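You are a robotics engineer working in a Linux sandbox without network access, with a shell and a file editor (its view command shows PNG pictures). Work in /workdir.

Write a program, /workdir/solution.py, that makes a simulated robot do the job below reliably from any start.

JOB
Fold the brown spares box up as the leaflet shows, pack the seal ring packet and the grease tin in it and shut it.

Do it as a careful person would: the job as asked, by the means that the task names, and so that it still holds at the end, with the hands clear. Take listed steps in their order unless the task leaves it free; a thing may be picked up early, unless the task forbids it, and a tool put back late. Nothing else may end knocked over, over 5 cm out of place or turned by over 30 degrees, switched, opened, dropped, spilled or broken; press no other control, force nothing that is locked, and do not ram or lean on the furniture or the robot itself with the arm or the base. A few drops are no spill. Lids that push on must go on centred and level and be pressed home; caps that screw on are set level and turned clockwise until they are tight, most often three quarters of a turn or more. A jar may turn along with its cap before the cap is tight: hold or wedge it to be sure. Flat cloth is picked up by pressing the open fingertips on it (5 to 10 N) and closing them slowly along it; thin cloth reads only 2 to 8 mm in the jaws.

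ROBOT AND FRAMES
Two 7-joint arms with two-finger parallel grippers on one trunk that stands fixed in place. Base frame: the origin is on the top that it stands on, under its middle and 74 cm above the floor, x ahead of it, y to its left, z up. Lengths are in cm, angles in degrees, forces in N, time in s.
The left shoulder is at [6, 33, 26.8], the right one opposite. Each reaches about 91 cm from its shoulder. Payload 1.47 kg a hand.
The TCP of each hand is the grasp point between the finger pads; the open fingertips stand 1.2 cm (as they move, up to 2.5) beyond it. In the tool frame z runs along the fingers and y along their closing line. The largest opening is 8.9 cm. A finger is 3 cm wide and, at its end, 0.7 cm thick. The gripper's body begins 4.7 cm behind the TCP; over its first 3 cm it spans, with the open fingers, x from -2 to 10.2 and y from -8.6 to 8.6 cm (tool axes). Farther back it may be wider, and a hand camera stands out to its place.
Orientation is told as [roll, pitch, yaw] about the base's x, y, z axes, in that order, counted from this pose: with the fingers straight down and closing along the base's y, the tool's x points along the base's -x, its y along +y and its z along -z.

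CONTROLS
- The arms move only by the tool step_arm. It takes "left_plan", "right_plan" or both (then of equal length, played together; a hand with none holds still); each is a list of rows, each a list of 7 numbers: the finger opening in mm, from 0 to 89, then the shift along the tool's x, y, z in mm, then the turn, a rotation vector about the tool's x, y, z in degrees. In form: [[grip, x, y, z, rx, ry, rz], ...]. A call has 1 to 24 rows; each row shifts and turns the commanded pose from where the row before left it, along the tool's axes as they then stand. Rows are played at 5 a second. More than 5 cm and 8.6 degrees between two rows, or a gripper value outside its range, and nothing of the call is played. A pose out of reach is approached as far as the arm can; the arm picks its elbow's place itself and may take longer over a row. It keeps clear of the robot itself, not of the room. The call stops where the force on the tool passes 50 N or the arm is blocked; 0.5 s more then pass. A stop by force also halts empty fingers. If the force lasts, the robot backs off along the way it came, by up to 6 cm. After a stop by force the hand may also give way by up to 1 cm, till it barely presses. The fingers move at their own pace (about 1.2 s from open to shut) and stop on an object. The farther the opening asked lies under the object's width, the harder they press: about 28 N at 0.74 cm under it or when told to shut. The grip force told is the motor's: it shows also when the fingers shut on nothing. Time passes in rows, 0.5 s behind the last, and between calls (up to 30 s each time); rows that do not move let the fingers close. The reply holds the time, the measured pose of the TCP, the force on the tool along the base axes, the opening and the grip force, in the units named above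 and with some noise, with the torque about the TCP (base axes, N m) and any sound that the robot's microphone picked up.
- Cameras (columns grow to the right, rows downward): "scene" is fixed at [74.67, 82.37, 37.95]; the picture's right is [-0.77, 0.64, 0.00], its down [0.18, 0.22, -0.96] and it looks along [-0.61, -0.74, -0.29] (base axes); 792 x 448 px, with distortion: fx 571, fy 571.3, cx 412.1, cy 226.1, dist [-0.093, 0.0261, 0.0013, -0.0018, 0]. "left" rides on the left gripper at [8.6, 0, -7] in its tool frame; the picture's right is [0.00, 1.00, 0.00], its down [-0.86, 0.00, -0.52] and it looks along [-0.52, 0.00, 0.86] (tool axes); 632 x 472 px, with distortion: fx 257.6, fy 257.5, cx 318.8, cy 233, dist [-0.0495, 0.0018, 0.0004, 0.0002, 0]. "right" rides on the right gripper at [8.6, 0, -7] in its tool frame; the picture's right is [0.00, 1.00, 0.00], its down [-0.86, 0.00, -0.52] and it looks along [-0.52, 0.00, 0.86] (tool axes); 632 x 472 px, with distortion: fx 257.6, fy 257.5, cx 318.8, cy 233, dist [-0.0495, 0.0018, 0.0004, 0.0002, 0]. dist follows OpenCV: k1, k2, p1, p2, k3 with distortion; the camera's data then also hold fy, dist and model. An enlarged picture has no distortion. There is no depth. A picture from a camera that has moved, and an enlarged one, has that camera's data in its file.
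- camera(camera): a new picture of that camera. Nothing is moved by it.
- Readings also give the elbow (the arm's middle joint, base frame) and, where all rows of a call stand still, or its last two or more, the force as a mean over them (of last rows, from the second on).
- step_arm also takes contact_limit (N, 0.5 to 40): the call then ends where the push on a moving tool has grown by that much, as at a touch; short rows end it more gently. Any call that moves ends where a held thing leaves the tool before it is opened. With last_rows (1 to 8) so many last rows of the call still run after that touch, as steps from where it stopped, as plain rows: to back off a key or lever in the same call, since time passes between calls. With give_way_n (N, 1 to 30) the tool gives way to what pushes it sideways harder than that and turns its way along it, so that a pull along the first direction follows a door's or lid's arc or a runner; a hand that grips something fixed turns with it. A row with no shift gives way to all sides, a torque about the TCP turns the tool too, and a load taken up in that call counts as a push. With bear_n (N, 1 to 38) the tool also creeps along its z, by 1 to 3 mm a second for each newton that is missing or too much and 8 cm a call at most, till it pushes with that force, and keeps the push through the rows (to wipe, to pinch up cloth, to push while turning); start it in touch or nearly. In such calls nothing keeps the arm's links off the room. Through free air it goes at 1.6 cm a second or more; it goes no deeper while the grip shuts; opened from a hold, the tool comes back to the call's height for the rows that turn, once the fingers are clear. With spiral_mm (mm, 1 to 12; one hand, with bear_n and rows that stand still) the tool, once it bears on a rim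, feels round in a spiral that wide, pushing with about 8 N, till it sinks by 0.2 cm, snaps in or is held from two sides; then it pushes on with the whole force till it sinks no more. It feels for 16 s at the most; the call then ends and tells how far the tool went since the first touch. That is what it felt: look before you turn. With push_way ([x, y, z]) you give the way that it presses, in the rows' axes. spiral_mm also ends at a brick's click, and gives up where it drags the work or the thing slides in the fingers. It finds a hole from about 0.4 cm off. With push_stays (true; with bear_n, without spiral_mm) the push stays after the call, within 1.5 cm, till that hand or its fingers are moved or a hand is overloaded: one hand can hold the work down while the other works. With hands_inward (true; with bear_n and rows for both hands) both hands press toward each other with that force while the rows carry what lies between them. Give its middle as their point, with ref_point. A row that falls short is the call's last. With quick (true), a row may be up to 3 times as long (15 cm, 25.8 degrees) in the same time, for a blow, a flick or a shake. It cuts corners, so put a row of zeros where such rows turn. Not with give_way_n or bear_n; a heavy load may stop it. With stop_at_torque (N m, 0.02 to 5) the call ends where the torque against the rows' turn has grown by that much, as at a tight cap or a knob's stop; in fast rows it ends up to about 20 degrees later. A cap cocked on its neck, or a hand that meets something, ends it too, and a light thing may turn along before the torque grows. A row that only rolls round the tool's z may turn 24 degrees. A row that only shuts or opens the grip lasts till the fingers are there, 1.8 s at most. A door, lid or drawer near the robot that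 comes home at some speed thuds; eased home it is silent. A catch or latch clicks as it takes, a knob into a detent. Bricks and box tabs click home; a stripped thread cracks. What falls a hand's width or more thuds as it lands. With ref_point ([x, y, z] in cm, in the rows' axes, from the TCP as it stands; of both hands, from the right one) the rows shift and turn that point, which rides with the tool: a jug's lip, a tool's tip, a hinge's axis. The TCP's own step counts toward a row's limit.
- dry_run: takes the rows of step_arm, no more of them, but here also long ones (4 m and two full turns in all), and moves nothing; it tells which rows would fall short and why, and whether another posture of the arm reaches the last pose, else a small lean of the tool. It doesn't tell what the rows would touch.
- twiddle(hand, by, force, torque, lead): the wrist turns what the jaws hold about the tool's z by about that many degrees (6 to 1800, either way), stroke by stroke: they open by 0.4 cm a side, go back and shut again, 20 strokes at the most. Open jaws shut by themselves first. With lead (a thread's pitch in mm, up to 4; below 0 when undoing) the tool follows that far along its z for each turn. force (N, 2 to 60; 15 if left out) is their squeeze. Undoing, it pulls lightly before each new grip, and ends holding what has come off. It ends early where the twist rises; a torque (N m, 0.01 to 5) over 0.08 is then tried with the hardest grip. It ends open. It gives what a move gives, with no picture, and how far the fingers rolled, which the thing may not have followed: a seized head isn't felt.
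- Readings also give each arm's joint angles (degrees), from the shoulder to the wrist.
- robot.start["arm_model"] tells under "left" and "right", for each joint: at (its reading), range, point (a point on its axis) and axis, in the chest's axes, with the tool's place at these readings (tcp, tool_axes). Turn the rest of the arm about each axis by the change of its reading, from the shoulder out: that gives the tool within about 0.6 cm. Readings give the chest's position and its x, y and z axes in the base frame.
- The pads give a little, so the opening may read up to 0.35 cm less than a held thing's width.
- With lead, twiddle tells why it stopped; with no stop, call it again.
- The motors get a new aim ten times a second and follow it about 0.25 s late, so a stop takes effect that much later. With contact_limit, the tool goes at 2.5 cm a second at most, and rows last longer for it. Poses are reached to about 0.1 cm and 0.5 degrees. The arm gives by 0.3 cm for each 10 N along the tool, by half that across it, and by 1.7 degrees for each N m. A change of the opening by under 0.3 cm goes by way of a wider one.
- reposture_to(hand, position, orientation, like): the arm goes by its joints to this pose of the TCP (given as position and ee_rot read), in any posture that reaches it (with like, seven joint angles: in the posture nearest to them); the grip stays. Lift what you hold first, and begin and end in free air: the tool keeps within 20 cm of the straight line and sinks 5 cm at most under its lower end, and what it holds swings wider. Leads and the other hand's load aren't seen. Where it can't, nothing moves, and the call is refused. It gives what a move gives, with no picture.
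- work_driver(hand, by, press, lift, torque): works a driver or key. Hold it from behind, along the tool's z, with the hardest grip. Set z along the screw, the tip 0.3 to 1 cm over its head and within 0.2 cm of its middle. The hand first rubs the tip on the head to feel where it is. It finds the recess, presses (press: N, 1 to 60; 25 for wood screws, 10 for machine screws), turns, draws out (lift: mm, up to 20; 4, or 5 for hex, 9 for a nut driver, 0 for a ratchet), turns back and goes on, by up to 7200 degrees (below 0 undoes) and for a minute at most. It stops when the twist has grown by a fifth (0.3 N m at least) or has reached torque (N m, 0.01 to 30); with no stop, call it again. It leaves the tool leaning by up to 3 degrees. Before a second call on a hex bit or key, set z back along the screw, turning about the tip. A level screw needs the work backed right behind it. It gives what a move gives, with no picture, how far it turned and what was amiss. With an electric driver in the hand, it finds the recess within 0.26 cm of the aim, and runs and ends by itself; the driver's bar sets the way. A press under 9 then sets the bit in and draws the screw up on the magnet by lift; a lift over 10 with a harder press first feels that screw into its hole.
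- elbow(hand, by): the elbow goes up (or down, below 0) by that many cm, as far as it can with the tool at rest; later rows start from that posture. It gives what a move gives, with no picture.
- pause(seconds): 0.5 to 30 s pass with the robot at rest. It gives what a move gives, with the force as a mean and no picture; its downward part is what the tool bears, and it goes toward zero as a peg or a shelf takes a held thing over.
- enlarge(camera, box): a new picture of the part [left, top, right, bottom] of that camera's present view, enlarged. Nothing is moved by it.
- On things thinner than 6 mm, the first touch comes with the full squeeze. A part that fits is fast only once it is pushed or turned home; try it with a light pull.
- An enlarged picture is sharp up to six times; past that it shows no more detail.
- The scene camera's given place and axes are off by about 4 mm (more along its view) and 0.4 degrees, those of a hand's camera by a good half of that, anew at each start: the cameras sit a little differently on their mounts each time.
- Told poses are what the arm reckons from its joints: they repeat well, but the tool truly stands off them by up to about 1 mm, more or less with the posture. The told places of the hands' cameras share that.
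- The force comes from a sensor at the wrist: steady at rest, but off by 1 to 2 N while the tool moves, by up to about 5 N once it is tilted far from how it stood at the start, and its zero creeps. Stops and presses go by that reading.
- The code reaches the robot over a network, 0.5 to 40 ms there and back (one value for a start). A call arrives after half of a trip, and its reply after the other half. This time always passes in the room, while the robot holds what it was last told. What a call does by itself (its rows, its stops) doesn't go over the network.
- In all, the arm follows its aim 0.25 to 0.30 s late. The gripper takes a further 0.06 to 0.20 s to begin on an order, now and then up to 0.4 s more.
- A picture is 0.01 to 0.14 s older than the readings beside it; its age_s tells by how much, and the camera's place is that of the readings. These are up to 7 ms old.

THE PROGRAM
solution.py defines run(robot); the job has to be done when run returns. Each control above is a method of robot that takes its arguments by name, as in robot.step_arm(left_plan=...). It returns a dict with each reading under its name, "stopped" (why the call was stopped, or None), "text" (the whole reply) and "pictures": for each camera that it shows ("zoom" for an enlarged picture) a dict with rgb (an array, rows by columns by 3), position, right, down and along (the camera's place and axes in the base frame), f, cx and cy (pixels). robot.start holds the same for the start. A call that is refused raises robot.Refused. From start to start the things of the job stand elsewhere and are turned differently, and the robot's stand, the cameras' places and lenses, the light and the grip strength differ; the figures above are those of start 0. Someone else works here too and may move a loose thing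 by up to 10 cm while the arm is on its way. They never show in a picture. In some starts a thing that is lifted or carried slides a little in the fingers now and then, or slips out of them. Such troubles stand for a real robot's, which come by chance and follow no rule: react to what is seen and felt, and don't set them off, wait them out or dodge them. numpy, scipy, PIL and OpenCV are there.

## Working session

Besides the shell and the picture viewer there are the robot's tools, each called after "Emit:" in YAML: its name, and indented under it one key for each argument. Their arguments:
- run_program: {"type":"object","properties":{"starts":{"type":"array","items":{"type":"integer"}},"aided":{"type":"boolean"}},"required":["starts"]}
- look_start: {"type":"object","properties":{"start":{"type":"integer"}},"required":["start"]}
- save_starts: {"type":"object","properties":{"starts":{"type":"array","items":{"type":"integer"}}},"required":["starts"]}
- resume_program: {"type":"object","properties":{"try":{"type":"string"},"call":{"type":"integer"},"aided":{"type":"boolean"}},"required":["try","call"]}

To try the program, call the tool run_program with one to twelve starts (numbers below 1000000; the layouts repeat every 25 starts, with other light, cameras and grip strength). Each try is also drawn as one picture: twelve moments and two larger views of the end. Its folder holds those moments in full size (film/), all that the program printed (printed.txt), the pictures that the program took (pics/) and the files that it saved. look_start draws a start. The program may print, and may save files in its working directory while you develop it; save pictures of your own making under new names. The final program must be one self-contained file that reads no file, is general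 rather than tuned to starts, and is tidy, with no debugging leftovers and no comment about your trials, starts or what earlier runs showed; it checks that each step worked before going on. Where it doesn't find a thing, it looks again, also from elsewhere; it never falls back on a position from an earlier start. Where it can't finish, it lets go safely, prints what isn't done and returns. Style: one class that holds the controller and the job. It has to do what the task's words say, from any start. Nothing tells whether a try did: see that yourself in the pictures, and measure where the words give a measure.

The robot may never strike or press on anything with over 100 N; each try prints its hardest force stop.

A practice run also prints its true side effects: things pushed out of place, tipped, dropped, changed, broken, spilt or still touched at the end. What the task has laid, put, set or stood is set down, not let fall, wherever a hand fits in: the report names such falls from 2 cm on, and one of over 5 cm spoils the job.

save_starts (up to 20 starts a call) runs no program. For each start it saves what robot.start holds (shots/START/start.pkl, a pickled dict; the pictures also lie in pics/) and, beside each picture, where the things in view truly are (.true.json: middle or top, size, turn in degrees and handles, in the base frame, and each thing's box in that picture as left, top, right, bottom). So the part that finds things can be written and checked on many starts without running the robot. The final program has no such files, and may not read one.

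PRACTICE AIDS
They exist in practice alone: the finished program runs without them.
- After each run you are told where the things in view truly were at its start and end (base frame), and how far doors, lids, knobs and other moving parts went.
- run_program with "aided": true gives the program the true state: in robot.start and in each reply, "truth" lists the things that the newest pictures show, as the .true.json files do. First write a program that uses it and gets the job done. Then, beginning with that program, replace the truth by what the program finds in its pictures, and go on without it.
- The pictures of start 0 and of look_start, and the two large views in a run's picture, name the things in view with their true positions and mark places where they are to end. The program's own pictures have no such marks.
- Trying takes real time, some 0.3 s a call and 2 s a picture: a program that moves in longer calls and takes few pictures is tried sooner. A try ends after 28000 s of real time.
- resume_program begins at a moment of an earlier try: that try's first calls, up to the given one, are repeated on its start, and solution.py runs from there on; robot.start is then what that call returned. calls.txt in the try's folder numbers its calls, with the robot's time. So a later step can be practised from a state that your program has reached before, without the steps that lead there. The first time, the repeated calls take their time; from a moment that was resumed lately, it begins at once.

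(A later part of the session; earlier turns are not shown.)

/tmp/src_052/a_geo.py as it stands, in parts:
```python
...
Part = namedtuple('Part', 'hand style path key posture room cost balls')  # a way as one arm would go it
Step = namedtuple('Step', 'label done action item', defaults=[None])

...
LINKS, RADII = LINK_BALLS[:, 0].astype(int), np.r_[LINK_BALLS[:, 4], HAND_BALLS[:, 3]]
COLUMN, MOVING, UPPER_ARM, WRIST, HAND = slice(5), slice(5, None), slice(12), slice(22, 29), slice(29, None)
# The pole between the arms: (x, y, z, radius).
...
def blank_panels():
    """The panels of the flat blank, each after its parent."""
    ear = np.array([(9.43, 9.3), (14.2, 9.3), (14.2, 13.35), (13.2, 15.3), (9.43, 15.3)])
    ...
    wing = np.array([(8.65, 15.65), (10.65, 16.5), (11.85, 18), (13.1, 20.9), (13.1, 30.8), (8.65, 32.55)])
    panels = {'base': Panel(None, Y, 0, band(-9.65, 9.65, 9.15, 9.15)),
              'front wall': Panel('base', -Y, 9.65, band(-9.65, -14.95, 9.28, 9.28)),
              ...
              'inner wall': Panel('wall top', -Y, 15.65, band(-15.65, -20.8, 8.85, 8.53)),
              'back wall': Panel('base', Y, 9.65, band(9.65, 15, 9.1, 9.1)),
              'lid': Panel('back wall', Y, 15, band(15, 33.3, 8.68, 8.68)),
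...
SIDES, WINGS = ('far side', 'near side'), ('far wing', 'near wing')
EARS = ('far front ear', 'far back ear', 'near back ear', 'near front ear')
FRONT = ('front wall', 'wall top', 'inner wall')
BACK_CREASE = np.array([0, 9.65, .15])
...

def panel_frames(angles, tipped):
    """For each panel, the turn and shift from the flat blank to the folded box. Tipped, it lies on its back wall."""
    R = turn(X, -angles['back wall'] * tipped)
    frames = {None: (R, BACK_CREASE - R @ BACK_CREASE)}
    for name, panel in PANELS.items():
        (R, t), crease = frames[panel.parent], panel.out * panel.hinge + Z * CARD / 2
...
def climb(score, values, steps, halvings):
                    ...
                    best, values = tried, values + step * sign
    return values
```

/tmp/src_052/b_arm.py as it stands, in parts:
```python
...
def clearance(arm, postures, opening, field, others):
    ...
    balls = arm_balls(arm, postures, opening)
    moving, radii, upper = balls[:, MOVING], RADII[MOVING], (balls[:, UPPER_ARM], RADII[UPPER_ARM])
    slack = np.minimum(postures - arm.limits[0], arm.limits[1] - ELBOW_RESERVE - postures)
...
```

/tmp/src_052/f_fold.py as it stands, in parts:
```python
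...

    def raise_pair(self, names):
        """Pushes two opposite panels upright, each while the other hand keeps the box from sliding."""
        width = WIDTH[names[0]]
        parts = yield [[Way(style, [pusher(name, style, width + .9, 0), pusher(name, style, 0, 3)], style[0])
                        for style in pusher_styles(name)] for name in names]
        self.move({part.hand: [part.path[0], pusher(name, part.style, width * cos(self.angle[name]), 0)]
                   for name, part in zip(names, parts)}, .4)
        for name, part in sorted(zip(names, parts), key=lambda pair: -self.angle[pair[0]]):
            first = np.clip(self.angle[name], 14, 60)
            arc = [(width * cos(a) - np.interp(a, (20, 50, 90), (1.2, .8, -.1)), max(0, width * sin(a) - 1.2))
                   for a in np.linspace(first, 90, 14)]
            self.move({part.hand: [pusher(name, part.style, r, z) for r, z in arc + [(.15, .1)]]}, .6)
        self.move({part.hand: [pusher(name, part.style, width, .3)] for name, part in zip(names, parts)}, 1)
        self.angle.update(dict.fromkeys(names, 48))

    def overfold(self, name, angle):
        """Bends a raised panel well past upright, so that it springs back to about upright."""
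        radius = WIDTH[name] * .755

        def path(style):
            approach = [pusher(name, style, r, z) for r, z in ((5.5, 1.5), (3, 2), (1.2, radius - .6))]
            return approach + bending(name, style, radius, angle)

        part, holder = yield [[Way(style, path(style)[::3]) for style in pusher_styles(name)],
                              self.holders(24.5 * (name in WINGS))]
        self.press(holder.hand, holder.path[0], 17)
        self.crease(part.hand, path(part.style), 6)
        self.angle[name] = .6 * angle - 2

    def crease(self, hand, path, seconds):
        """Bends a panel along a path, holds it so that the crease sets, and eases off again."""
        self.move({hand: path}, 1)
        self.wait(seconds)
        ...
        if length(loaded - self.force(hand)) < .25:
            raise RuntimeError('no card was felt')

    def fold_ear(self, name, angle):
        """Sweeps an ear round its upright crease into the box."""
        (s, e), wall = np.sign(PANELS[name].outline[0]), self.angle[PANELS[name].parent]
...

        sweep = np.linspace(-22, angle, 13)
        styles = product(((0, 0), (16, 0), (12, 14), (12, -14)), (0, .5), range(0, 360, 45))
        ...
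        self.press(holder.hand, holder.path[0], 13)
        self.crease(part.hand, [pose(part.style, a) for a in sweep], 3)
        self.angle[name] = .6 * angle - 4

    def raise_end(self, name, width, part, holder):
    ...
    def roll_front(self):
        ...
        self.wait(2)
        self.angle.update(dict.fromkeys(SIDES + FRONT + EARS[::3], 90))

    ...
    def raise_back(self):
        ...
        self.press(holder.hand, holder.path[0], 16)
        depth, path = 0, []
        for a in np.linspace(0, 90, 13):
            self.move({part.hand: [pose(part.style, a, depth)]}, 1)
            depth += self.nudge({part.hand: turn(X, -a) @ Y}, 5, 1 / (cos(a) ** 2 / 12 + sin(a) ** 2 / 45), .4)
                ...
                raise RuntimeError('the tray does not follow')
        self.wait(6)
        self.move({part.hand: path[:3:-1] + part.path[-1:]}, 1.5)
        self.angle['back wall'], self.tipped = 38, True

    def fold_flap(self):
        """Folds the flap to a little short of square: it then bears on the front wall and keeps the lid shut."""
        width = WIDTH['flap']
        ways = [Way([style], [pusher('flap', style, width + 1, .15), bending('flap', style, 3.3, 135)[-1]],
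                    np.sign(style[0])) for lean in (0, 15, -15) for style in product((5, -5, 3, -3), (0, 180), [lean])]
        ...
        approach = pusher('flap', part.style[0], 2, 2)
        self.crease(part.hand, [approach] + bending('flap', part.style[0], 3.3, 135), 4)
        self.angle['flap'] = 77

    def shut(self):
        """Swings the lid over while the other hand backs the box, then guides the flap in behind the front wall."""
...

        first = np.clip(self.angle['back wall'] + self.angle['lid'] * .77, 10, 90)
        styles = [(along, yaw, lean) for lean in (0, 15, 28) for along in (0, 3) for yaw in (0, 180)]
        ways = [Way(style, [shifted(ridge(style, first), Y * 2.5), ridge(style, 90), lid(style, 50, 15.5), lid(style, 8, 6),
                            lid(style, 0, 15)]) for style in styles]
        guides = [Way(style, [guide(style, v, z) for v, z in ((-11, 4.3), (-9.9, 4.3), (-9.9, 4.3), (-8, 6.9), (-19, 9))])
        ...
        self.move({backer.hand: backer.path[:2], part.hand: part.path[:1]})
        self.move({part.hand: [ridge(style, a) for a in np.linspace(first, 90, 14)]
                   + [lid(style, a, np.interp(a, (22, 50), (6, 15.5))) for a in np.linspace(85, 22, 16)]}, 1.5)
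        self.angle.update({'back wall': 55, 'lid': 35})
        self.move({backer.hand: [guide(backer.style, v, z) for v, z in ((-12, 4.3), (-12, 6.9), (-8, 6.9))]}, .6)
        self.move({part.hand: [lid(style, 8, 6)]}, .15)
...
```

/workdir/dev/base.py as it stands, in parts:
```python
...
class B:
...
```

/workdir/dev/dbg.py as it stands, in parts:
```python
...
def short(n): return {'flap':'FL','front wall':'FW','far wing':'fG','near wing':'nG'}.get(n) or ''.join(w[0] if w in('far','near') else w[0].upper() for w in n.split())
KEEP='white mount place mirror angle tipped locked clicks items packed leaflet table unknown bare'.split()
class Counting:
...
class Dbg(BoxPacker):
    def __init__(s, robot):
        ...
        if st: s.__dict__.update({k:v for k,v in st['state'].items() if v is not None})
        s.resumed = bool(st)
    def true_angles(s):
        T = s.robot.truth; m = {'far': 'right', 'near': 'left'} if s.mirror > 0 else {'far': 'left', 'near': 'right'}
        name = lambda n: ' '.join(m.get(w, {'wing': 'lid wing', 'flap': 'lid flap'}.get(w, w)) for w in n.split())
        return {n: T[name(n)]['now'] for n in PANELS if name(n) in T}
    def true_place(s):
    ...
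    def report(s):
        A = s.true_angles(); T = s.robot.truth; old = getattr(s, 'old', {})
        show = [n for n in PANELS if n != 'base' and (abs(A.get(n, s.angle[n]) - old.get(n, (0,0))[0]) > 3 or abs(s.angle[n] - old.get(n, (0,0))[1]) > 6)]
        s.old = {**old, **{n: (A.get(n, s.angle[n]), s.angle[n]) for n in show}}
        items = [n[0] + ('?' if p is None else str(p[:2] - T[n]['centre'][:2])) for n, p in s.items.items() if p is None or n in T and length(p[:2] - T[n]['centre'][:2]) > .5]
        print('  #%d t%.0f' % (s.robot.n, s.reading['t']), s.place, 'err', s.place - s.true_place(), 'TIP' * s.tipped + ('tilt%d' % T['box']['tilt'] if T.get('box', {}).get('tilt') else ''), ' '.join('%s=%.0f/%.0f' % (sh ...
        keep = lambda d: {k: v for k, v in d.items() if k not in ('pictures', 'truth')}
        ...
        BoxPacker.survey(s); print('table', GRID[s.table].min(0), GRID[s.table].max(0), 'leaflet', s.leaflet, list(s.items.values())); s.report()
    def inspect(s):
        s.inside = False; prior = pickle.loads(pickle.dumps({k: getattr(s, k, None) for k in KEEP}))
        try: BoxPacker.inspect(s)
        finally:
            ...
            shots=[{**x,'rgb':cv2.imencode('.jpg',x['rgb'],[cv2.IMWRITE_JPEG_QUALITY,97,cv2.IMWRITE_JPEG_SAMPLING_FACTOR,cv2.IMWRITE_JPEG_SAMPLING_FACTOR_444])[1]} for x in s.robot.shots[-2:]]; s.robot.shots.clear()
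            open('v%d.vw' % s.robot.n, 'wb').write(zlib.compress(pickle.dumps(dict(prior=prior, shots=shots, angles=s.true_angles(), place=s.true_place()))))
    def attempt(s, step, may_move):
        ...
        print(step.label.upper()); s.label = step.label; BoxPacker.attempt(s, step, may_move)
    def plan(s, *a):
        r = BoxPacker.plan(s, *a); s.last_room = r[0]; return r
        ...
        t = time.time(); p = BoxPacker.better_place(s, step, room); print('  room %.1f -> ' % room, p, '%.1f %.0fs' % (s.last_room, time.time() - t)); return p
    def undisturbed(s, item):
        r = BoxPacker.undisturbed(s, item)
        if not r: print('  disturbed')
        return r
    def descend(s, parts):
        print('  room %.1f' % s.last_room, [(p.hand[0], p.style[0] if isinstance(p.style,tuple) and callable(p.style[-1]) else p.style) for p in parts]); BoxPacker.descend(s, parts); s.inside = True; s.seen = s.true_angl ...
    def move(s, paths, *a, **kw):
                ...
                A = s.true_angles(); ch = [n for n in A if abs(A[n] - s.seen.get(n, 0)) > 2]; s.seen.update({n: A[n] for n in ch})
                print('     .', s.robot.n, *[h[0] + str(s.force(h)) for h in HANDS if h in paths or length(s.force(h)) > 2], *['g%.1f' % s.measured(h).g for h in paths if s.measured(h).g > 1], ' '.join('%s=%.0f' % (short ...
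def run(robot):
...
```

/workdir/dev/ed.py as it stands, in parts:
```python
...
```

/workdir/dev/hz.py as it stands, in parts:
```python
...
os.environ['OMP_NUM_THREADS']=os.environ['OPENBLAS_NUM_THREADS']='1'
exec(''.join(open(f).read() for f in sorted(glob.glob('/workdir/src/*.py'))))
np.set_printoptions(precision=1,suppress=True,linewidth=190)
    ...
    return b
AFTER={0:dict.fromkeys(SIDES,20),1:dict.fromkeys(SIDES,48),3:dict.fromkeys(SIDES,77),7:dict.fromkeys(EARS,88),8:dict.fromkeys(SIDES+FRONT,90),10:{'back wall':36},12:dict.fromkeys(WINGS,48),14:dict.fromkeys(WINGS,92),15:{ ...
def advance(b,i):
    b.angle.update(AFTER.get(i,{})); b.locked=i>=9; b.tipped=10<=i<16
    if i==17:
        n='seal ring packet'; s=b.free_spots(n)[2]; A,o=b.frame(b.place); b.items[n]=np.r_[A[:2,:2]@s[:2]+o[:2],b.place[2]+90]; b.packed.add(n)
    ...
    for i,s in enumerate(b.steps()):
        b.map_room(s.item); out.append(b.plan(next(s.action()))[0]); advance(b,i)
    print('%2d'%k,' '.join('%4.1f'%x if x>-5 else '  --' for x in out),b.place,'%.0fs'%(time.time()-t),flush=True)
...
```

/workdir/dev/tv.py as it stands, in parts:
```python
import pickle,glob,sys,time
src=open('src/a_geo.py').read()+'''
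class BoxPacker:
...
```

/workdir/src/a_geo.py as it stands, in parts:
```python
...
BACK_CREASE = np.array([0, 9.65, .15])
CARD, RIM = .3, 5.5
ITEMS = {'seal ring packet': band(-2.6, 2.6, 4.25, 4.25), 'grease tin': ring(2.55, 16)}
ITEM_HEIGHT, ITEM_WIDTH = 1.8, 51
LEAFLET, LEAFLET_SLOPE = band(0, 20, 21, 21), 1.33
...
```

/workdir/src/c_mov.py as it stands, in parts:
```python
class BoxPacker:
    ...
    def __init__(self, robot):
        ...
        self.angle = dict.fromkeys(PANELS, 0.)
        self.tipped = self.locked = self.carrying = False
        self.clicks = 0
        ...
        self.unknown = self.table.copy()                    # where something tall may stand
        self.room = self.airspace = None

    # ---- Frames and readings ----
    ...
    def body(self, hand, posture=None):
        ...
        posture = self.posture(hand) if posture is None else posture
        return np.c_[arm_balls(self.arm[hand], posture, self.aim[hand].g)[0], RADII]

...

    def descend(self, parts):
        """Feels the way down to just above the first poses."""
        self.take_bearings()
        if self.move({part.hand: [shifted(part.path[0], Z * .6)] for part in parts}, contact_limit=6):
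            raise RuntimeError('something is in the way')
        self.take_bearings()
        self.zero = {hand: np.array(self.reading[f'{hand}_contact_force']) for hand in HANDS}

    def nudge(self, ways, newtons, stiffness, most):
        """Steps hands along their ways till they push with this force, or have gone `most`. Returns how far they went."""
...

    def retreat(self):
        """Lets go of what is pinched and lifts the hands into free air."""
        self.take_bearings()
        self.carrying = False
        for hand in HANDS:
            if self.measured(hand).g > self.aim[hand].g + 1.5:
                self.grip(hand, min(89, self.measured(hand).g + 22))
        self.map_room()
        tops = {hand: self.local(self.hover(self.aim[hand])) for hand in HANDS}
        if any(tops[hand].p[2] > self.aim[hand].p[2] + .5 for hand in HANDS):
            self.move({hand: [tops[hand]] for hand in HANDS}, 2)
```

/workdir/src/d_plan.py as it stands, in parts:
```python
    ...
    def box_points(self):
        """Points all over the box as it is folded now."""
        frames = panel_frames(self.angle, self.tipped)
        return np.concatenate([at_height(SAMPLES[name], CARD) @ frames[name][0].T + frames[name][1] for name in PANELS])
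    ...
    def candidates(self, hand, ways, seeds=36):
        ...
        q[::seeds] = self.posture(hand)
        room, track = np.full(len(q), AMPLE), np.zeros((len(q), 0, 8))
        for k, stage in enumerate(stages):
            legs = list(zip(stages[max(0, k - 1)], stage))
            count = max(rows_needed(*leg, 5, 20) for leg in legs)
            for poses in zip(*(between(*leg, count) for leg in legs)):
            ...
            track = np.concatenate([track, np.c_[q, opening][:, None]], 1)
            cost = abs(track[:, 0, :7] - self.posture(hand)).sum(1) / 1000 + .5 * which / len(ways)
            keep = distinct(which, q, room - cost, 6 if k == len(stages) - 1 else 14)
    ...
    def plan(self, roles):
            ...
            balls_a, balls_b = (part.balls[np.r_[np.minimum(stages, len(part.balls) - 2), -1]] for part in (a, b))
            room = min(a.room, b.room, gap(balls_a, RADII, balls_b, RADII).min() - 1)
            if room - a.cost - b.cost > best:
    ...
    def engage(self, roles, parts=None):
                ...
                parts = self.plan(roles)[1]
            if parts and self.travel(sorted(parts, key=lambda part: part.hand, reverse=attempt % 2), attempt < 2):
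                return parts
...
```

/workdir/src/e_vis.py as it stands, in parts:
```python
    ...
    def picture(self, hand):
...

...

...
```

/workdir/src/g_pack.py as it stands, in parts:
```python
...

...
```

```bash
cd /workdir && cat > dev/pc <<'E'
#!/usr/bin/env python3
# dev/pc run cols width call...  -> /tmp/a.png of the pictures taken by those calls
import sys,glob,re; sys.path.insert(0,'/workdir/dev'); from vis import mont
d=glob.glob('/workdir/runs/'+sys.argv[1]+'*')[0]
calls=[int(l.split()[0]) for l in open(d+'/calls.txt') if l.split()[-1]=='camera']
pics=sorted(glob.glob(d+'/pics/*.png'),key=lambda f:int(re.findall(r'(\d+)_[a-z]+\.png',f)[0]))
m=dict(zip(calls[::-1],pics[::-1])); mont([m[int(c)] for c in sys.argv[4:]],'/tmp/a.png',int(sys.argv[2]),int(sys.argv[3]))
E
chmod +x dev/pc; dev/pc 052 2 500 446 447
```

```text
(no output)
```

View /tmp/a.png

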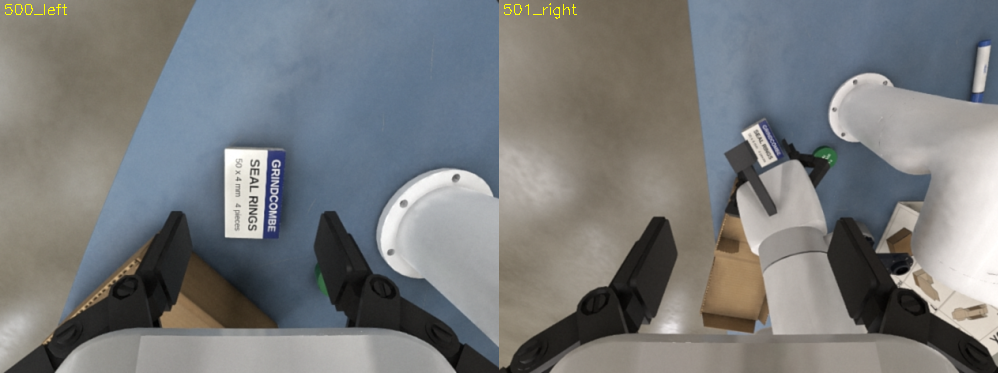

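```bash
cd /workdir && cat > /tmp/e.py <<'E'
exec(open('dev/ed.py').read())
edit('a_geo.py',
"Step = namedtuple('Step', 'label done action item', defaults=[None])","Step = namedtuple('Step', 'label done action creases item', defaults=[(), None])",
"COLUMN, MOVING,","BERTHS = RADII + np.pad((3.6, 3.3, 3, 2.2), (0, len(RADII) - 4))  # the arms give their columns a wide berth\nCOLUMN, MOVING,",
"The panels of the flat blank, each after its parent.","The panels of the flat blank, each after its parent. The base and the back wall seesaw on the table.",
"Panel(None, Y, 0, band","Panel(None, -Y, -9.65, band","'back wall': Panel('base',","'back wall': Panel(None,",
"EARS = ('far front ear', 'far back ear', 'near back ear', 'near front ear')","FRONT_EARS, BACK_EARS = ('near front ear', 'far front ear'), ('far back ear', 'near back ear')",
"FRONT = ('front wall', 'wall top', 'inner wall')","FRONT, SEESAW = ('front wall', 'wall top', 'inner wall'), ('base', 'back wall')",
'''def panel_frames(angles, tipped):
    """For each panel, the turn and shift from the flat blank to the folded box. Tipped, it lies on its back wall."""
    R = turn(X, -angles['back wall'] * tipped)
    frames = {None: (R, BACK_CREASE - R @ BACK_CREASE)}
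''','''def panel_frames(angles):
    """For each panel, the turn and shift from the flat blank to the folded box."""
    frames = {None: (np.eye(3), np.zeros(3))}
''',
"RADII[MOVING], (balls[:, UPPER_ARM], RADII[UPPER_ARM])","RADII[MOVING], (balls[:, UPPER_ARM], BERTHS[UPPER_ARM])",
"    return values\n\n\n\n","    return values\n\n\n")
method('a_geo.py','swung','')
edit('b_arm.py',"        self.tipped = self.locked = self.carrying = False","        self.creased = set()                                # the panels whose creases have been set\n        self.locked = self.carrying = False",
"        self.room = self.airspace = None","        self.room = self.airspace = None\n        self.tried = []                                     # the hands' first poses in this step so far",
"self.aim[hand].g)[0], RADII]","self.aim[hand].g)[0], BERTHS]") if 'self.tipped = self.locked' in open('src/b_arm.py').read() else print('b_arm?')
E
python3 /tmp/e.py; grep -n "tipped" src/*.py | cut -c1-60; grep -n "^class\|def body\|def distance_field\|def clearance" src/*.py
```

```text
src/a_geo.py:141:def panel_frames(angles, tipped):
src/a_geo.py:143:    R = turn(X, -angles['back wall'] * tipp
src/c_mov.py:15:        self.tipped = self.locked = self.car
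src/d_plan.py:18:        frames = panel_frames(self.angle, s
src/e_vis.py:54:    def box_solids(self, place, angles, tipp
src/e_vis.py:55:        frames, (axes, origin) = panel_frame
src/e_vis.py:59:    def fit_box(self, views, place, tipped, 
src/e_vis.py:67:            return values[:3], {**self.angle
src/e_vis.py:81:        solids = self.box_solids(self.place,
src/e_vis.py:125:            fits = [self.fit_box(views, sel
src/e_vis.py:126:            self.place, self.angle, self.ti
src/e_vis.py:156:        place = self.fit_box(views, self.pl
src/f_fold.py:171:        self.angle['back wall'], self.tipp
src/g_pack.py:81:    def slide(self, place, tipped):
src/g_pack.py:82:        """Takes the box by a side wall, sl
src/g_pack.py:83:        tilts = np.linspace(self.tipped, ti
src/g_pack.py:89:        self.place, self.tipped = place, ti
src/g_pack.py:147:        action = partial(self.slide, place
src/h_job.py:23:            Step('set the box on its base', 
src/b_arm.py:2:def distance_field(height):
src/b_arm.py:67:def clearance(arm, postures, opening, field, others):
src/c_mov.py:2:class BoxPacker:
src/c_mov.py:49:    def body(self, hand, posture=None):Traceback (most recent call last):
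  File "/tmp/e.py", line 2, in <module>
    edit('a_geo.py',
    ~~~~^^^^^^^^^^^^
    "Step = namedtuple('Step', 'label done action item', defaults=[None])","Step = namedtuple('Step', 'label done action creases item', defaults=[(), None])",
    ^^^^^^^^^^^^^^^^^^^^^^^^^^^^^^^^^^^^^^^^^^^^^^^^^^^^^^^^^^^^^^^^^^^^^^^^^^^^^^^^^^^^^^^^^^^^^^^^^^^^^^^^^^^^^^^^^^^^^^^^^^^^^^^^^^^^^^^^^^^^^^^^^^^^^^^^^^
    ...<13 lines>...
    "RADII[MOVING], (balls[:, UPPER_ARM], RADII[UPPER_ARM])","RADII[MOVING], (balls[:, UPPER_ARM], BERTHS[UPPER_ARM])",
    ^^^^^^^^^^^^^^^^^^^^^^^^^^^^^^^^^^^^^^^^^^^^^^^^^^^^^^^^^^^^^^^^^^^^^^^^^^^^^^^^^^^^^^^^^^^^^^^^^^^^^^^^^^^^^^^^^^^
    "    return values\n\n\n\n","    return values\n\n\n")
    ^^^^^^^^^^^^^^^^^^^^^^^^^^^^^^^^^^^^^^^^^^^^^^^^^^^^^^
  File "<string>", line 5, in edit
AssertionError: RADII[MOVING], (balls[:, UPPER_ARM], RADII[UPPER_ARM])
```

```bash
cd /workdir && cat > dev/ed.py <<'E'
import glob,re
def edit(*pairs):
    for a,b in zip(pairs[::2],pairs[1::2]):
        fs=[f for f in sorted(glob.glob('/workdir/src/*.py'))+['/workdir/dev/dbg.py','/workdir/dev/hz.py'] if a in open(f).read()]
        if not fs: print('MISSING:',a[:90]); continue
        s=open(fs[0]).read()
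        if s.count(a)>1 or len(fs)>1: print('SEVERAL:',a[:60],s.count(a),fs)
        open(fs[0],'w').write(s.replace(a,b))
def method(name,new):
    for f in sorted(glob.glob('/workdir/src/*.py')):
        s=open(f).read()
        m=re.search(r'^( *)def '+name+r'\(.*?(?=^\1(def |# ----)|^class |^def |\Z)',s,re.S|re.M)
        if m: return open(f,'w').write(s[:m.start()]+(new.strip('\n')+'\n'*(2 if m[1] else 3) if new else '')+s[m.end():])
    print('MISSING:',name)
E
cat > /tmp/e.py <<'E'
exec(open('dev/ed.py').read())
edit(
"Step = namedtuple('Step', 'label done action item', defaults=[None])","Step = namedtuple('Step', 'label done action creases item', defaults=[(), None])",
"COLUMN, MOVING,","BERTHS = RADII + np.pad((3.6, 3.3, 3, 2.2), (0, len(RADII) - 4))  # the arms give their columns a wide berth\nCOLUMN, MOVING,",
"The panels of the flat blank, each after its parent.","The panels of the flat blank, each after its parent. The base and the back wall seesaw on the table.",
"Panel(None, Y, 0, band","Panel(None, -Y, -9.65, band","'back wall': Panel('base',","'back wall': Panel(None,",
"EARS = ('far front ear', 'far back ear', 'near back ear', 'near front ear')","FRONT_EARS, BACK_EARS = ('near front ear', 'far front ear'), ('far back ear', 'near back ear')",
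"FRONT = ('front wall', 'wall top', 'inner wall')","FRONT, SEESAW = ('front wall', 'wall top', 'inner wall'), ('base', 'back wall')",
'''def panel_frames(angles, tipped):
    """For each panel, the turn and shift from the flat blank to the folded box. Tipped, it lies on its back wall."""
    R = turn(X, -angles['back wall'] * tipped)
    frames = {None: (R, BACK_CREASE - R @ BACK_CREASE)}
''','''def panel_frames(angles):
    """For each panel, the turn and shift from the flat blank to the folded box."""
    frames = {None: (np.eye(3), np.zeros(3))}
''',
"RADII[MOVING], (balls[:, UPPER_ARM], RADII[UPPER_ARM])","RADII[MOVING], (balls[:, UPPER_ARM], BERTHS[UPPER_ARM])",
"        self.tipped = self.locked = self.carrying = False","        self.creased = set()                                # the panels whose creases have been set\n        self.locked = self.carrying = False",
"        self.room = self.airspace = None","        self.room = self.airspace = None\n        self.tried = []                                     # where the hands have begun the present step so far",
"def body(self, hand, posture=None):","def body(self, hand, posture=None, radii=BERTHS):",
"self.aim[hand].g)[0], RADII]","self.aim[hand].g)[0], radii]",
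"[self.body(hand) for hand in HANDS]","[self.body(hand, radii=RADII) for hand in HANDS]",
"panel_frames(self.angle, self.tipped)","panel_frames(self.angle)",
"""        room, track = np.full(len(q), AMPLE), np.zeros((len(q), 0, 8))
""","""        room, track = np.full(len(q), AMPLE), np.zeros((len(q), 0, 8))
        tries = [sum(rows_needed(path[0], pose, 1, 8) == 1 for who, pose in self.tried if who == hand) for path in paths]
        reluctance = .5 * (np.arange(len(ways)) / len(ways) + tries)
""",
" / 1000 + .5 * which / len(ways)"," / 1000 + reluctance[which]",
"gap(balls_a, RADII, balls_b, RADII).min() - 1)","gap(balls_a, RADII, balls_b, RADII).min() - .5)",
"""            if parts and self.travel(""","""            self.tried += [(part.hand, self.world(part.path[0])) for part in parts or ()]
            if parts and self.travel(""",
"def box_solids(self, place, angles, tipped):","def box_solids(self, place, angles):","panel_frames(angles, tipped), self.frame","panel_frames(angles), self.frame",
"self.box_solids(self.place, self.angle, self.tipped)","self.box_solids(self.place, self.angle)",
"self.box_solids(values[:3], self.angle, False)","self.box_solids(values[:3], self.angle)","self.box_solids(self.place, self.angle, False)","self.box_solids(self.place, self.angle)",
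"""        table = (abs(warmth + .39) < .2) & (abs(greenness) < .075)
        tin = (greenness > .11) & (warmth < .15)
""","""        table = (abs(warmth + .39) < .2) & (abs(greenness) < .075) & (green > -1.6)
        tin = (greenness > .11) & (warmth < .15) & (green > -1.6)
""")
method('swung','')
method('fit_box','''
    def fit_box(self, views, creases):
        """The place and the angles of the named creases that fit the views best.

        What the views don't show stays as it is expected."""
        start = np.r_[self.place, [self.angle[name] for name in creases]]
        steps = np.r_[1, 1, 2, np.full(len(creases), 8)]

        def state(values):
            return values[:3], {**self.angle, **dict(zip(creases, np.clip(values[3:], 0, 130)))}

        def score(values):
            return support(views, 'card', self.box_solids(*state(values))) - 15 * abs((values - start) / steps).sum()

        values = np.r_[climb(lambda first: score(np.r_[first, start[3:]]), start[:3], steps[:3], 1), start[3:]]
        span = min(2, len(creases))
        for index in range(3, len(values) - span + 1):
            values = max([values] + [np.r_[values[:index], angles, values[index + span:]]
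                                     for angles in product(range(0, 105, 15), repeat=span)], key=score)
        return state(climb(score, values, steps, 4))
''')
method('inspect','''
    def inspect(self, creases=()):
        """Measures where the box and the items are, how the box leans and how far the named creases are folded."""
        creases = dict.fromkeys(SEESAW * self.back_raised() + creases)
        for height in (29, 40):
            views = self.look(height=height)
            self.place, self.angle = self.fit_box(views, creases)
            if self.agreement(views) > .75:
                return self.find_items(views)
        raise RuntimeError('the box is not in sight')
''')
edit("place = self.fit_box(views, self.place, self.tipped, [])[1][0]\n        if (abs(place - self.place) > (1, 1, 4)).any():","if (abs(self.fit_box(views, ())[0] - self.place) > (1, 1, 4)).any():")
method('squeeze','')
method('raise_pair','''
    def raise_pair(self, names):
        """Squeezes two opposite edges till both creases give, then pushes each panel upright against the other hand."""
        width, (R, t) = WIDTH[names[0]], panel_frames(self.angle)[PANELS[names[0]].parent]

        def way(name, style):
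            spot = np.array([0, style[0], CARD / 2])
            rise, beside = R @ spot + t - spot, pusher(name, style, width + .8, 0, 6)
            return Way(style, [shifted(beside, rise * (1 - 1 / max(1, rise[2]))), beside, pusher(name, style, 0, 3)], style[0])

        def both(path, pace, inward=0):
            self.move({part.hand: [pusher(name, part.style, r, z, inward) for r, z in path] for name, part in pairs}, pace)

        parts = yield [[way(name, style) for style in pusher_styles(name)] for name in names]
        pairs, aloft = list(zip(names, parts)), parts[0].path[0].p[2] > parts[0].path[1].p[2]
        together = {part.hand: -PANELS[name].out for name, part in pairs}
        self.move({part.hand: part.path[:1] for part in parts}, .3)
        radius = width + .8 - (self.nudge(together, 9, 15, 2) if aloft else 0)
        both([(radius, -.1)], .5, 6)
        if not any(self.angle[name] > 12 for name in names):
            radius -= self.nudge(together, 23, 17, 3)
            both([((radius + a / 110) * cos(a), max(0, (radius + a / 110) * sin(a) - .6 * aloft) - .1)
                  for a in np.linspace(4, 46, 12)], 1, 6)
            self.angle.update(dict.fromkeys(names, 20))
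        both([(width - .4, 0)], .5)
        for name, part in sorted(pairs, key=lambda pair: -self.angle[pair[0]]):
            arc = [(width * cos(a) - np.interp(a, (20, 50, 90), (1.2, .8, -.1)), max(0, width * sin(a) - 1.2))
                   for a in np.linspace(np.clip(self.angle[name], 14, 60), 90, 14)]
            self.move({part.hand: [pusher(name, part.style, r, z) for r, z in arc + [(.15, .1)]]}, .6)
        both([(width + 1, .3)], 1)
        self.angle.update(dict.fromkeys(names, 48))
''')
edit("""        self.crease(part.hand, path(part.style), 6)
        self.angle[name] = .6 * angle - 2
""","""        self.crease(name, angle, part.hand, path(part.style), 6)
""",
"def crease(self, hand, path, seconds):","def crease(self, name, angle, hand, path, seconds):",
"Bends a panel along a path, holds","Bends a panel along a path to an angle, holds",
"""            raise RuntimeError('no card was felt')
""","""            raise RuntimeError('no card was felt')
        self.angle[name] = SET_SHARE * angle
        self.creased.add(name)
""",
"CARD, RIM = .3, 5.5\n","CARD, RIM = .3, 5.5\nSET_SHARE = .58  # of a bend, this much stays when the card springs back\n",
"""        self.crease(part.hand, [pose(part.style, a) for a in sweep], 3)
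        self.angle[name] = .6 * angle - 4
""","""        self.crease(name, angle, part.hand, [pose(part.style, a) for a in sweep], 3)
""",
"sweep = np.linspace(-22, angle, 13)","sweep = np.linspace(max(0, self.angle[name] - 25) - 22, angle, 13)",
"SIDES + FRONT + EARS[::3]","SIDES + FRONT + FRONT_EARS",
"""        depth, path = 0, []
""","""        depth, path = 0, []
        self.creased -= set(BACK_EARS)
""",
"""        self.wait(6)
        self.move({part.hand: path[:3:-1] + part.path[-1:]}, 1.5)
        self.angle['back wall'], self.tipped = 38, True
""","""        self.creased |= set(BACK_EARS)
        self.wait(6)
        self.move({part.hand: path[:3:-1] + part.path[-1:]}, 1.5)
        self.angle.update({'base': 22, 'back wall': 8})

    def set_down(self):
        \"\"\"Tips the box back onto its base, as a hand comes down into the tray.\"\"\"
        yield [self.holders(0), self.idle()]
        self.wait(2)
        self.angle.update({'base': 0, 'back wall': 25})
""",
"bending('flap', style, 3.3, 135)[-1]]","bending('flap', style, 3.3, angle)[-1]]","def fold_flap(self):","def fold_flap(self, angle):",
"""        self.crease(part.hand, [approach] + bending('flap', part.style[0], 3.3, 135), 4)
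        self.angle['flap'] = 77
""","""        self.crease('flap', angle, part.hand, [approach] + bending('flap', part.style[0], 3.3, angle), 4)
""",
"self.angle['lid'] * .77, 10, 90)","self.angle['lid'] * .77 - 7, 8, 90)",
"lid(style, 0, 15)]) for style in styles]","lid(style, 0, 15)]) for style in styles[::2]]",
"""        self.move({part.hand: [ridge(style, a) for a in np.linspace(first, 90, 14)]
                   + [lid(style, a, np.interp(a, (22, 50), (6, 15.5))) for a in np.linspace(85, 22, 16)]}, 1.5)
        self.angle.update({'back wall': 55, 'lid': 35})
""","""        swing = [lid(style, a, np.interp(a, (22, 50), (6, 15.5))) for a in np.linspace(85, 22, 16)]
        if self.move({part.hand: [ridge(style, a) for a in np.linspace(first, 90, 8)] + swing}, contact_limit=15):
            self.creased -= set(WINGS)
            raise RuntimeError('a wing does not go in')
        self.angle.update({'back wall': 55, 'lid': 35})
""")
method('slide','''
    def slide(self, place):
        """Takes the box by a side wall and slides it to a place."""
        paths = [[self.moved(grasp, at) for at in np.linspace(self.place, place, 4)]
                 for grasp in pinches(9.3, (3, 0, 5.5), [0])]
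        part, _ = yield [[Way(None, path) for path in paths], self.idle()]
        self.pinch(part)
        self.move({part.hand: [pose._replace(g=0) for pose in part.path[1:]]}, 1.2)
        self.place = place
''')
edit("""        for name in ITEMS:
            self.fulfil(Step(f'set the {name} aside', partial(clear, name),
                             partial(self.carry, name, partial(self.parking, name, swept)), name))
        action = partial(self.slide, place, self.tipped) if self.folded(SIDES, 62) else partial(self.drag, place)
        self.fulfil(Step('move the box', lambda: (abs(self.place - place) < (1, 1.5, 4)).all(), action), tries=9)
""","""        steps = [Step(f'set the {name} aside', partial(clear, name),
                      partial(self.carry, name, partial(self.parking, name, swept)), item=name) for name in ITEMS]
        action = partial(self.slide if self.folded(SIDES, 62) else self.drag, place)
        self.work(steps + [Step('move the box', lambda: (abs(self.place - place) < (1, 1.5, 4)).all(), action)], 9)
""")
E
python3 /tmp/e.py; cat > src/h_job.py <<'E'
    # ---- The job ----

    def folded(self, names, angle):
        return all(self.angle[name] > angle for name in names)

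    def back_raised(self):
        return bool(self.angle['base'] + self.angle['back wall'] > 12)

    def steps(self):
        """The leaflet's steps, with the packing before the last one."""
        def raising(label, names):
            return Step(f'raise the {label}', partial(self.folded, names, 33), partial(self.raise_pair, names), names)

        def setting(name, action, angle, least, *also):
            return Step(f'fold the {name}', lambda: name in self.creased and self.angle[name] > least,
                        partial(action, name, angle), (name, *also))

        return [
            Step('set the box on its base', lambda: self.angle['base'] < 8, self.set_down),
            raising('sides', SIDES),
            *(setting(name, self.overfold, 134, 62) for name in SIDES),
            *(setting(name, self.fold_ear, 145, 55, PANELS[name].parent) for name in FRONT_EARS),
            *(setting(name, self.fold_ear, 165, 70, PANELS[name].parent) for name in BACK_EARS),
            Step('roll the front wall over', partial(self.folded, FRONT[:1], 70), self.roll_front, FRONT),
            Step('lock the front wall', lambda: self.locked, self.lock_front, FRONT[:1]),
            Step('fold the back wall up', self.back_raised, self.raise_back, SEESAW),
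            raising('wings', WINGS),
            *(setting(name, self.overfold, 161, 75) for name in WINGS),
            setting('flap', self.fold_flap, 129, 45),
            *(Step(f'pack the {name}', partial(self.packed.__contains__, name),
                   partial(self.carry, name, partial(self.free_spots, name)), item=name) for name in ITEMS),
            Step('shut the lid', lambda: self.angle['back wall'] + self.angle['lid'] > 175, self.shut, ('lid',))]

    def attempt(self, step, may_move):
        """Gets ready for a step, makes sure that nothing has been moved meanwhile, and carries it out."""
        for _ in range(4):
            if step.item:
                self.search(step.item)
            self.map_room([step.item])
            action = step.action()
            roles = next(action)
            room, parts = self.plan(roles)
            if may_move and (room < ENOUGH or not self.supported(self.place)):
                may_move, place = False, self.better_place(step, room if self.supported(self.place) else -9)
                if place is not None:
                    self.move_box(place)
                    continue
            parts = self.engage(roles, parts)
            if self.undisturbed(step.item) and self.descend(parts) and self.undisturbed(step.item):
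                with suppress(StopIteration):
                    action.send(parts)
                return
            self.retreat()
            self.inspect(step.creases)
        raise RuntimeError('things are not where they were seen')

    def work(self, steps, most):
        """Attempts the first step that the pictures don't show as done, till none is left."""
        tries = Counter()
        while step := next((step for step in steps if not step.done()), None):
            if tries[step.label] == most:
                raise RuntimeError(f'could not {step.label}')
            if not tries[step.label]:
                self.tried = []
            tries[step.label] += 1
            try:
                self.attempt(step, step.creases and tries[step.label] <= 2)
            except (RuntimeError, self.robot.Refused) as trouble:
                print(f'Trying to {step.label}: {trouble}.')
            self.retreat()
            self.inspect(step.creases)

    def run(self):
        steps = self.steps()
        try:
            self.retreat()
            self.survey()
            self.work(steps, 6)
            print('The box is folded, packed and shut.')
        except (RuntimeError, self.robot.Refused) as trouble:
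            self.retreat()
            print(f'Stopped: {trouble}. Not done:', '; '.join(step.label for step in steps if not step.done()))


def run(robot):
    BoxPacker(robot).run()
E
cat > /tmp/e.py <<'E'
exec(open('dev/ed.py').read())
edit("def fold_flap(self, angle):","def fold_flap(self, name, angle):")
s=open('src/f_fold.py').read(); i=s.index('def fold_flap'); j=s.index('def shut'); open('src/f_fold.py','w').write(s[:i]+s[i:j].replace("'flap'","name")+s[j:])
method('descend','''
    def descend(self, parts):
        """Feels the way down to just above the first poses. Returns whether it was clear."""
        self.take_bearings()
        touched = self.move({part.hand: [shifted(part.path[0], Z * .6)] for part in parts}, contact_limit=6)
        self.take_bearings()
        self.zero = {hand: np.array(self.reading[f'{hand}_contact_force']) for hand in HANDS}
        return not touched
''')
method('retreat','''
    def retreat(self):
        """Lets go of what is pinched and lifts the hands into free air, as far as they will go."""
        self.carrying = False
        self.map_room()
        for _ in range(2):
            self.take_bearings()
            with suppress(RuntimeError, self.robot.Refused):
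                for hand in HANDS:
                    if self.measured(hand).g > self.aim[hand].g + 1.5:
                        self.grip(hand, min(89, self.measured(hand).g + 22))
                tops = {hand: self.local(self.hover(self.aim[hand])) for hand in HANDS}
                if any(tops[hand].p[2] > self.aim[hand].p[2] + .5 for hand in HANDS):
                    self.move({hand: [tops[hand]] for hand in HANDS}, 2)
                return
''')
method('undisturbed','''
    def undisturbed(self, item):
        """Whether a glance shows the box, and the item to be taken, where they were."""
        views = [self.picture(hand) for hand in HANDS]
        if item:
            before, self.items[item] = self.items[item], self.find_item(views, item)
            if self.items[item] is None or length(self.items[item][:2] - before[:2]) > .6:
                return False
        return (abs(self.fit_box(views, ())[0] - self.place) < (1.5, 1.5, 5)).all()
''')
edit("KEEP='white mount place mirror angle tipped locked","KEEP='white mount place mirror angle creased locked",
"return {n: T[name(n)]['now'] for n in PANELS if name(n) in T}","A = {n: T[name(n)]['now'] for n in PANELS if name(n) in T}; A['base'] = T.get('box', {}).get('tilt', 0)\n        if 'back wall' in A: A['back wall'] -= A['base']\n        return A if T else {}",
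"if n != 'base' and (abs","if (abs","'TIP' * s.tipped + ('tilt%d' % T['box']['tilt'] if T.get('box', {}).get('tilt') else ''), ","",
", 'tilt%d' % s.robot.truth['box']['tilt'] if s.robot.truth.get('box', {}).get('tilt') else '')",")",
"def inspect(s):","def inspect(s, *a):","try: BoxPacker.inspect(s)","try: BoxPacker.inspect(s, *a)","dict(prior=prior,","dict(prior=prior, creases=a,",
"BoxPacker.descend(s, parts); s.inside = True; s.seen = s.true_angles()","r = BoxPacker.descend(s, parts); s.inside = True; s.seen = s.true_angles()\n        if not r: print('  touched on the way down', s.robot.n)\n        return r",
"if not r: print('  disturbed')","if not r: print('  disturbed', s.robot.n, s.last_fit - s.place, s.items.get(item))",
"    def plan(s, *a):","    def fit_box(s, *a):\n        r = BoxPacker.fit_box(s, *a); s.last_fit = r[0]; return r\n    def plan(s, *a):",
"        s.resumed = bool(st)\n","        s.resumed = bool(st)\n        if st and 'creased' not in st['state']:\n            s.creased = {n for n in PANELS if s.angle[n] > 60}; s.robot.truth = st['truth']; s.angle.update(s.true_angles())\n",
"AFTER={0:dict.fromkeys(SIDES,20),1:dict.fromkeys(SIDES,48),3:dict.fromkeys(SIDES,77),7:dict.fromkeys(EARS,88),8:dict.fromkeys(SIDES+FRONT,90),10:{'back wall':36},12:dict.fromkeys(WINGS,48),14:dict.fromkeys(WINGS,92),15:{'flap':77}}",
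"AFTER={1:dict.fromkeys(SIDES,48),3:dict.fromkeys(SIDES,77),7:dict.fromkeys(FRONT_EARS+BACK_EARS,88),8:dict.fromkeys(SIDES+FRONT,90),10:{'back wall':25},11:dict.fromkeys(WINGS,48),13:dict.fromkeys(WINGS,92),14:{'flap':77}}",
"; b.tipped=10<=i<16\n    if i==17:","\n    if i==15:","b.map_room(s.item)","b.map_room([s.item])")
E
python3 /tmp/e.py; nproc; python3 dev/hz.py 10 0 18
```

```text
2
10  2.8  2.8  2.7  2.8  1.8  2.8  2.8  1.2  2.8  2.8  2.5   --  2.3   --  1.8  2.8 -0.3  2.8 [23.7  7.5  1. ] 18s
 0  2.8  2.5  2.8  2.2   --  2.6  2.8   --  2.8  2.8   --   --  0.5   -- -0.3  2.8  0.8  1.3 [18.3 13.9 12. ] 16s
18  2.8  1.1  2.8  2.8   --  2.8  1.6   --  2.1  1.5   --   --  0.4   --  0.4 -0.4  2.1 -0.8 [ 15.2 -12.4 183. ] 16s
```

```bash
cd /workdir && cat dev/hm.py; cat > /tmp/t.py <<'E'
__name__='x'; exec(open('/workdir/dev/hz.py').read())
for place in ((23,-3,0),(21,-3,0),(19,-3,0),(21,-9,0),(21,3,0)):
    b=make(10); b.place=np.array(place,float); b.items={'seal ring packet':np.array([24,-30,0.]),'grease tin':np.array([22,-40,0.])}; out=[]
    for i,s in enumerate(b.steps()):
        b.map_room([s.item]); out.append(b.plan(next(s.action()))[0]); advance(b,i)
    print(' '.join('%4.1f'%x if x>-5 else '  --' for x in out),place,flush=True)
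E
python3 /tmp/t.py
```

```text
import sys; sys.path.insert(0,'/workdir/dev')
from hz import *
b=make(10); b.items=dict.fromkeys(ITEMS); b.leaflet=None; b.table[:]=True; b.unknown[:]=False
want=list(map(int,sys.argv[1].split(','))); ys=range(-42,31,6); out=[]
for i,s in enumerate(b.steps()):
    if i in want:
        out.append(s.label)
        for x in (16,20,23):
            row=[]
            for y in ys:
                b.place=np.array([x,y,0.]); b.map_room(); row.append(b.plan(next(s.action()))[0])
            out.append('%4d '%x+' '.join('%4.1f'%x if x>-5 else '  --' for x in row))
    if i!=17: advance(b,i)
print('     '+' '.join('%4d'%y for y in ys)); print('\n'.join(out))
 2.8  2.4  2.8  2.4  2.8  2.8  2.7  2.2 -0.2  2.8  2.8  1.6  2.6  1.3  2.7  2.7  1.9  2.8 (23, -3, 0)
 2.8  2.8  2.8  2.2  2.8  2.8  2.7  2.3 -0.2  2.8  2.8  1.3  2.4  1.3  2.4  2.7  1.9  2.8 (21, -3, 0)
 2.8  2.0  2.8  2.8  2.7  2.8  2.5  1.6 -0.2  2.8  2.3  1.2  2.1  1.3  1.5  2.7  1.8  2.5 (19, -3, 0)
 2.8  2.8  2.8  2.8  0.5  2.8  2.8  0.1   --  2.8  2.7  2.6  2.4  2.7  2.6  2.7  1.9  2.8 (21, -9, 0)
 2.8  2.8  2.7  2.8  1.9  2.8  2.8  2.5  2.7  2.8  2.3   --  2.4   --  2.0  2.7  2.0  2.8 (21, 3, 0)
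```

```bash
cd /workdir && bash dev/mk "" runs/052_start10/s348.st && sed -i 's|d=${1:+runs/$1}; d=${d:-$(ls -d runs/\* . tail -1)}|d=$(ls -d runs/$1* \| tail -1)|' dev/l && cat dev/l | head -4
```

```text
#!/bin/bash
# dev/l [run] [v]
cd /workdir; d=$(ls -d runs/$1* | tail -1)
if [ -n "$2" ]; then cat $d/log.txt; else grep -v '^     \.' $d/log.txt; fi | sed -E 's/\[ +/[/g; s/ +\]/]/g; s/([^ ]) +/\1 /g; s/np.float64//g; s/, None//g'"; s/'//g"
```

Emit:
resume_program:
  try: "052_start10"
  call: 348
  aided: true

```text
start 10: the program ran to its end; ended at 1681 s after 732 calls; force stops 0; side effects: none; picture: runs/054_start10/film.png
truly, at the start (base frame, cm): brown spares box middle [23.7, 7.5, 0.2], turned 1.0 degrees; seal ring packet middle [24.5, -26.1, 0.9], turned 120.0 degrees; brown spares box inside top [23.7, 7.7, 0.3], turned 1.0 degrees; grease tin middle [11.6, -23.1, 0.9], turned -118.0 degrees; brown spares box right side middle [35.6, 7.7, 0.2], turned to 0.0 degrees (shut 90.0, open 0.0); brown spares box right front ear middle [35.7, -4.6, 0.2], turned to -0.0 degrees (shut 90.0, open 0.0); brown spares box right back ear middle [35.4, 19.9, 0.2], turned to 0.0 degrees (shut 90.0, open 0.0); brown spares box front wall middle [23.9, -4.8, 0.2], turned to -0.0 degrees (shut 90.0, open 0.0); brown spares box back wall middle [23.6, 19.9, 0.2], turned to -0.0 degrees (shut 90.0, open 0.0); brown spares box wall top middle [23.9, -7.8, 0.2], turned to -0.0 degrees (shut 90.0, open 0.0); brown spares box inner wall middle [24.0, -10.7, 0.2], turned to -0.0 degrees (shut 90.0, open 0.0); brown spares box right lid wing middle [34.2, 32.1, 0.2], turned to 0.0 degrees (shut 90.0, open 0.0); brown spares box lid middle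 [23.5, 31.7, 0.2], turned to 0.0 degrees (shut 90.0, open 0.0); brown spares box left side middle [11.9, 7.4, 0.2], turned to 0.0 degrees (shut 90.0, open 0.0); brown spares box left front ear middle [12.1, -4.9, 0.2], turned to -0.0 degrees (shut 90.0, open 0.0); brown spares box left back ear middle [11.8, 19.6, 0.2], turned to 0.0 degrees (shut 90.0, open 0.0)
truly, at the end (base frame, cm): brown spares box middle [28.3, 17.2, 0.2], turned 6.0 degrees; seal ring packet middle [24.5, -26.1, 0.9], turned 120.0 degrees; brown spares box inside top [28.3, 17.4, 0.3], turned 6.0 degrees; brown spares box lid middle [25.8, 41.0, 2.4], turned to -1.8 degrees (shut 90.0, open 0.0); brown spares box left lid wing middle [15.0, 40.3, 2.5], turned to 0.5 degrees (shut 90.0, open 0.0); brown spares box right front ear middle [35.5, 8.6, 2.9], turned to 89.6 degrees (shut 90.0, open 0.0); brown spares box right side middle [37.5, 18.2, 2.8], turned to 88.8 degrees (shut 90.0, open 0.0); brown spares box wall top middle [29.3, 7.9, 5.5], turned to 83.1 degrees (shut 90.0, open 0.0); brown spares box right lid wing middle [35.5, 42.2, 4.2], turned to 58.1 degrees (shut 90.0, open 0.0); brown spares box lid flap middle [24.6, 52.2, 4.1], turned to 0.5 degrees (shut 90.0, open 0.0); brown spares box left back ear middle [21.1, 25.4, 2.9], turned to 99.4 degrees (shut 90.0, open 0.0); brown spares box inner wall middle [29.3, 8.3, 2.9], turned to 96.1 degrees (shut 90.0, open 0.0); brown spares box front wall middle [29.3, 7.6, 2.8], turned to 89.5 degrees (shut 90.0, open 0.0); brown spares box back wall middle [27.0, 29.5, 0.6], turned to 10.2 degrees (shut 90.0, open 0.0); brown spares box right back ear middle [33.7, 26.5, 2.9], turned to 103.1 degrees (shut 90.0, open 0.0);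 brown spares box left front ear middle [23.1, 7.3, 2.9], turned to 89.6 degrees (shut 90.0, open 0.0)
truly, parts that move: brown spares box right side turns from 90 (shut) to 0 (open) degrees: 0 at the start, 0 to 90.2 on the way, 88.8 at the end; brown spares box right front ear turns from 90 (shut) to 0 (open) degrees: -0 at the start, -0 to 95.5 on the way, 89.6 at the end; brown spares box right back ear turns from 90 (shut) to 0 (open) degrees: 0 at the start, 0 to 172 on the way, 103.1 at the end; brown spares box front wall turns from 90 (shut) to 0 (open) degrees: -0 at the start, -0 to 90.5 on the way, 89.5 at the end; brown spares box back wall turns from 90 (shut) to 0 (open) degrees: -0 at the start, -0.2 to 91.3 on the way, 10.2 at the end; brown spares box wall top turns from 90 (shut) to 0 (open) degrees: -0 at the start, -0 to 96.7 on the way, 83.1 at the end; brown spares box inner wall turns from 90 (shut) to 0 (open) degrees: -0 at the start, -0 to 108.6 on the way, 96.1 at the end; brown spares box right lid wing turns from 90 (shut) to 0 (open) degrees: 0 at the start, 0 to 97.3 on the way, 58.1 at the end
```

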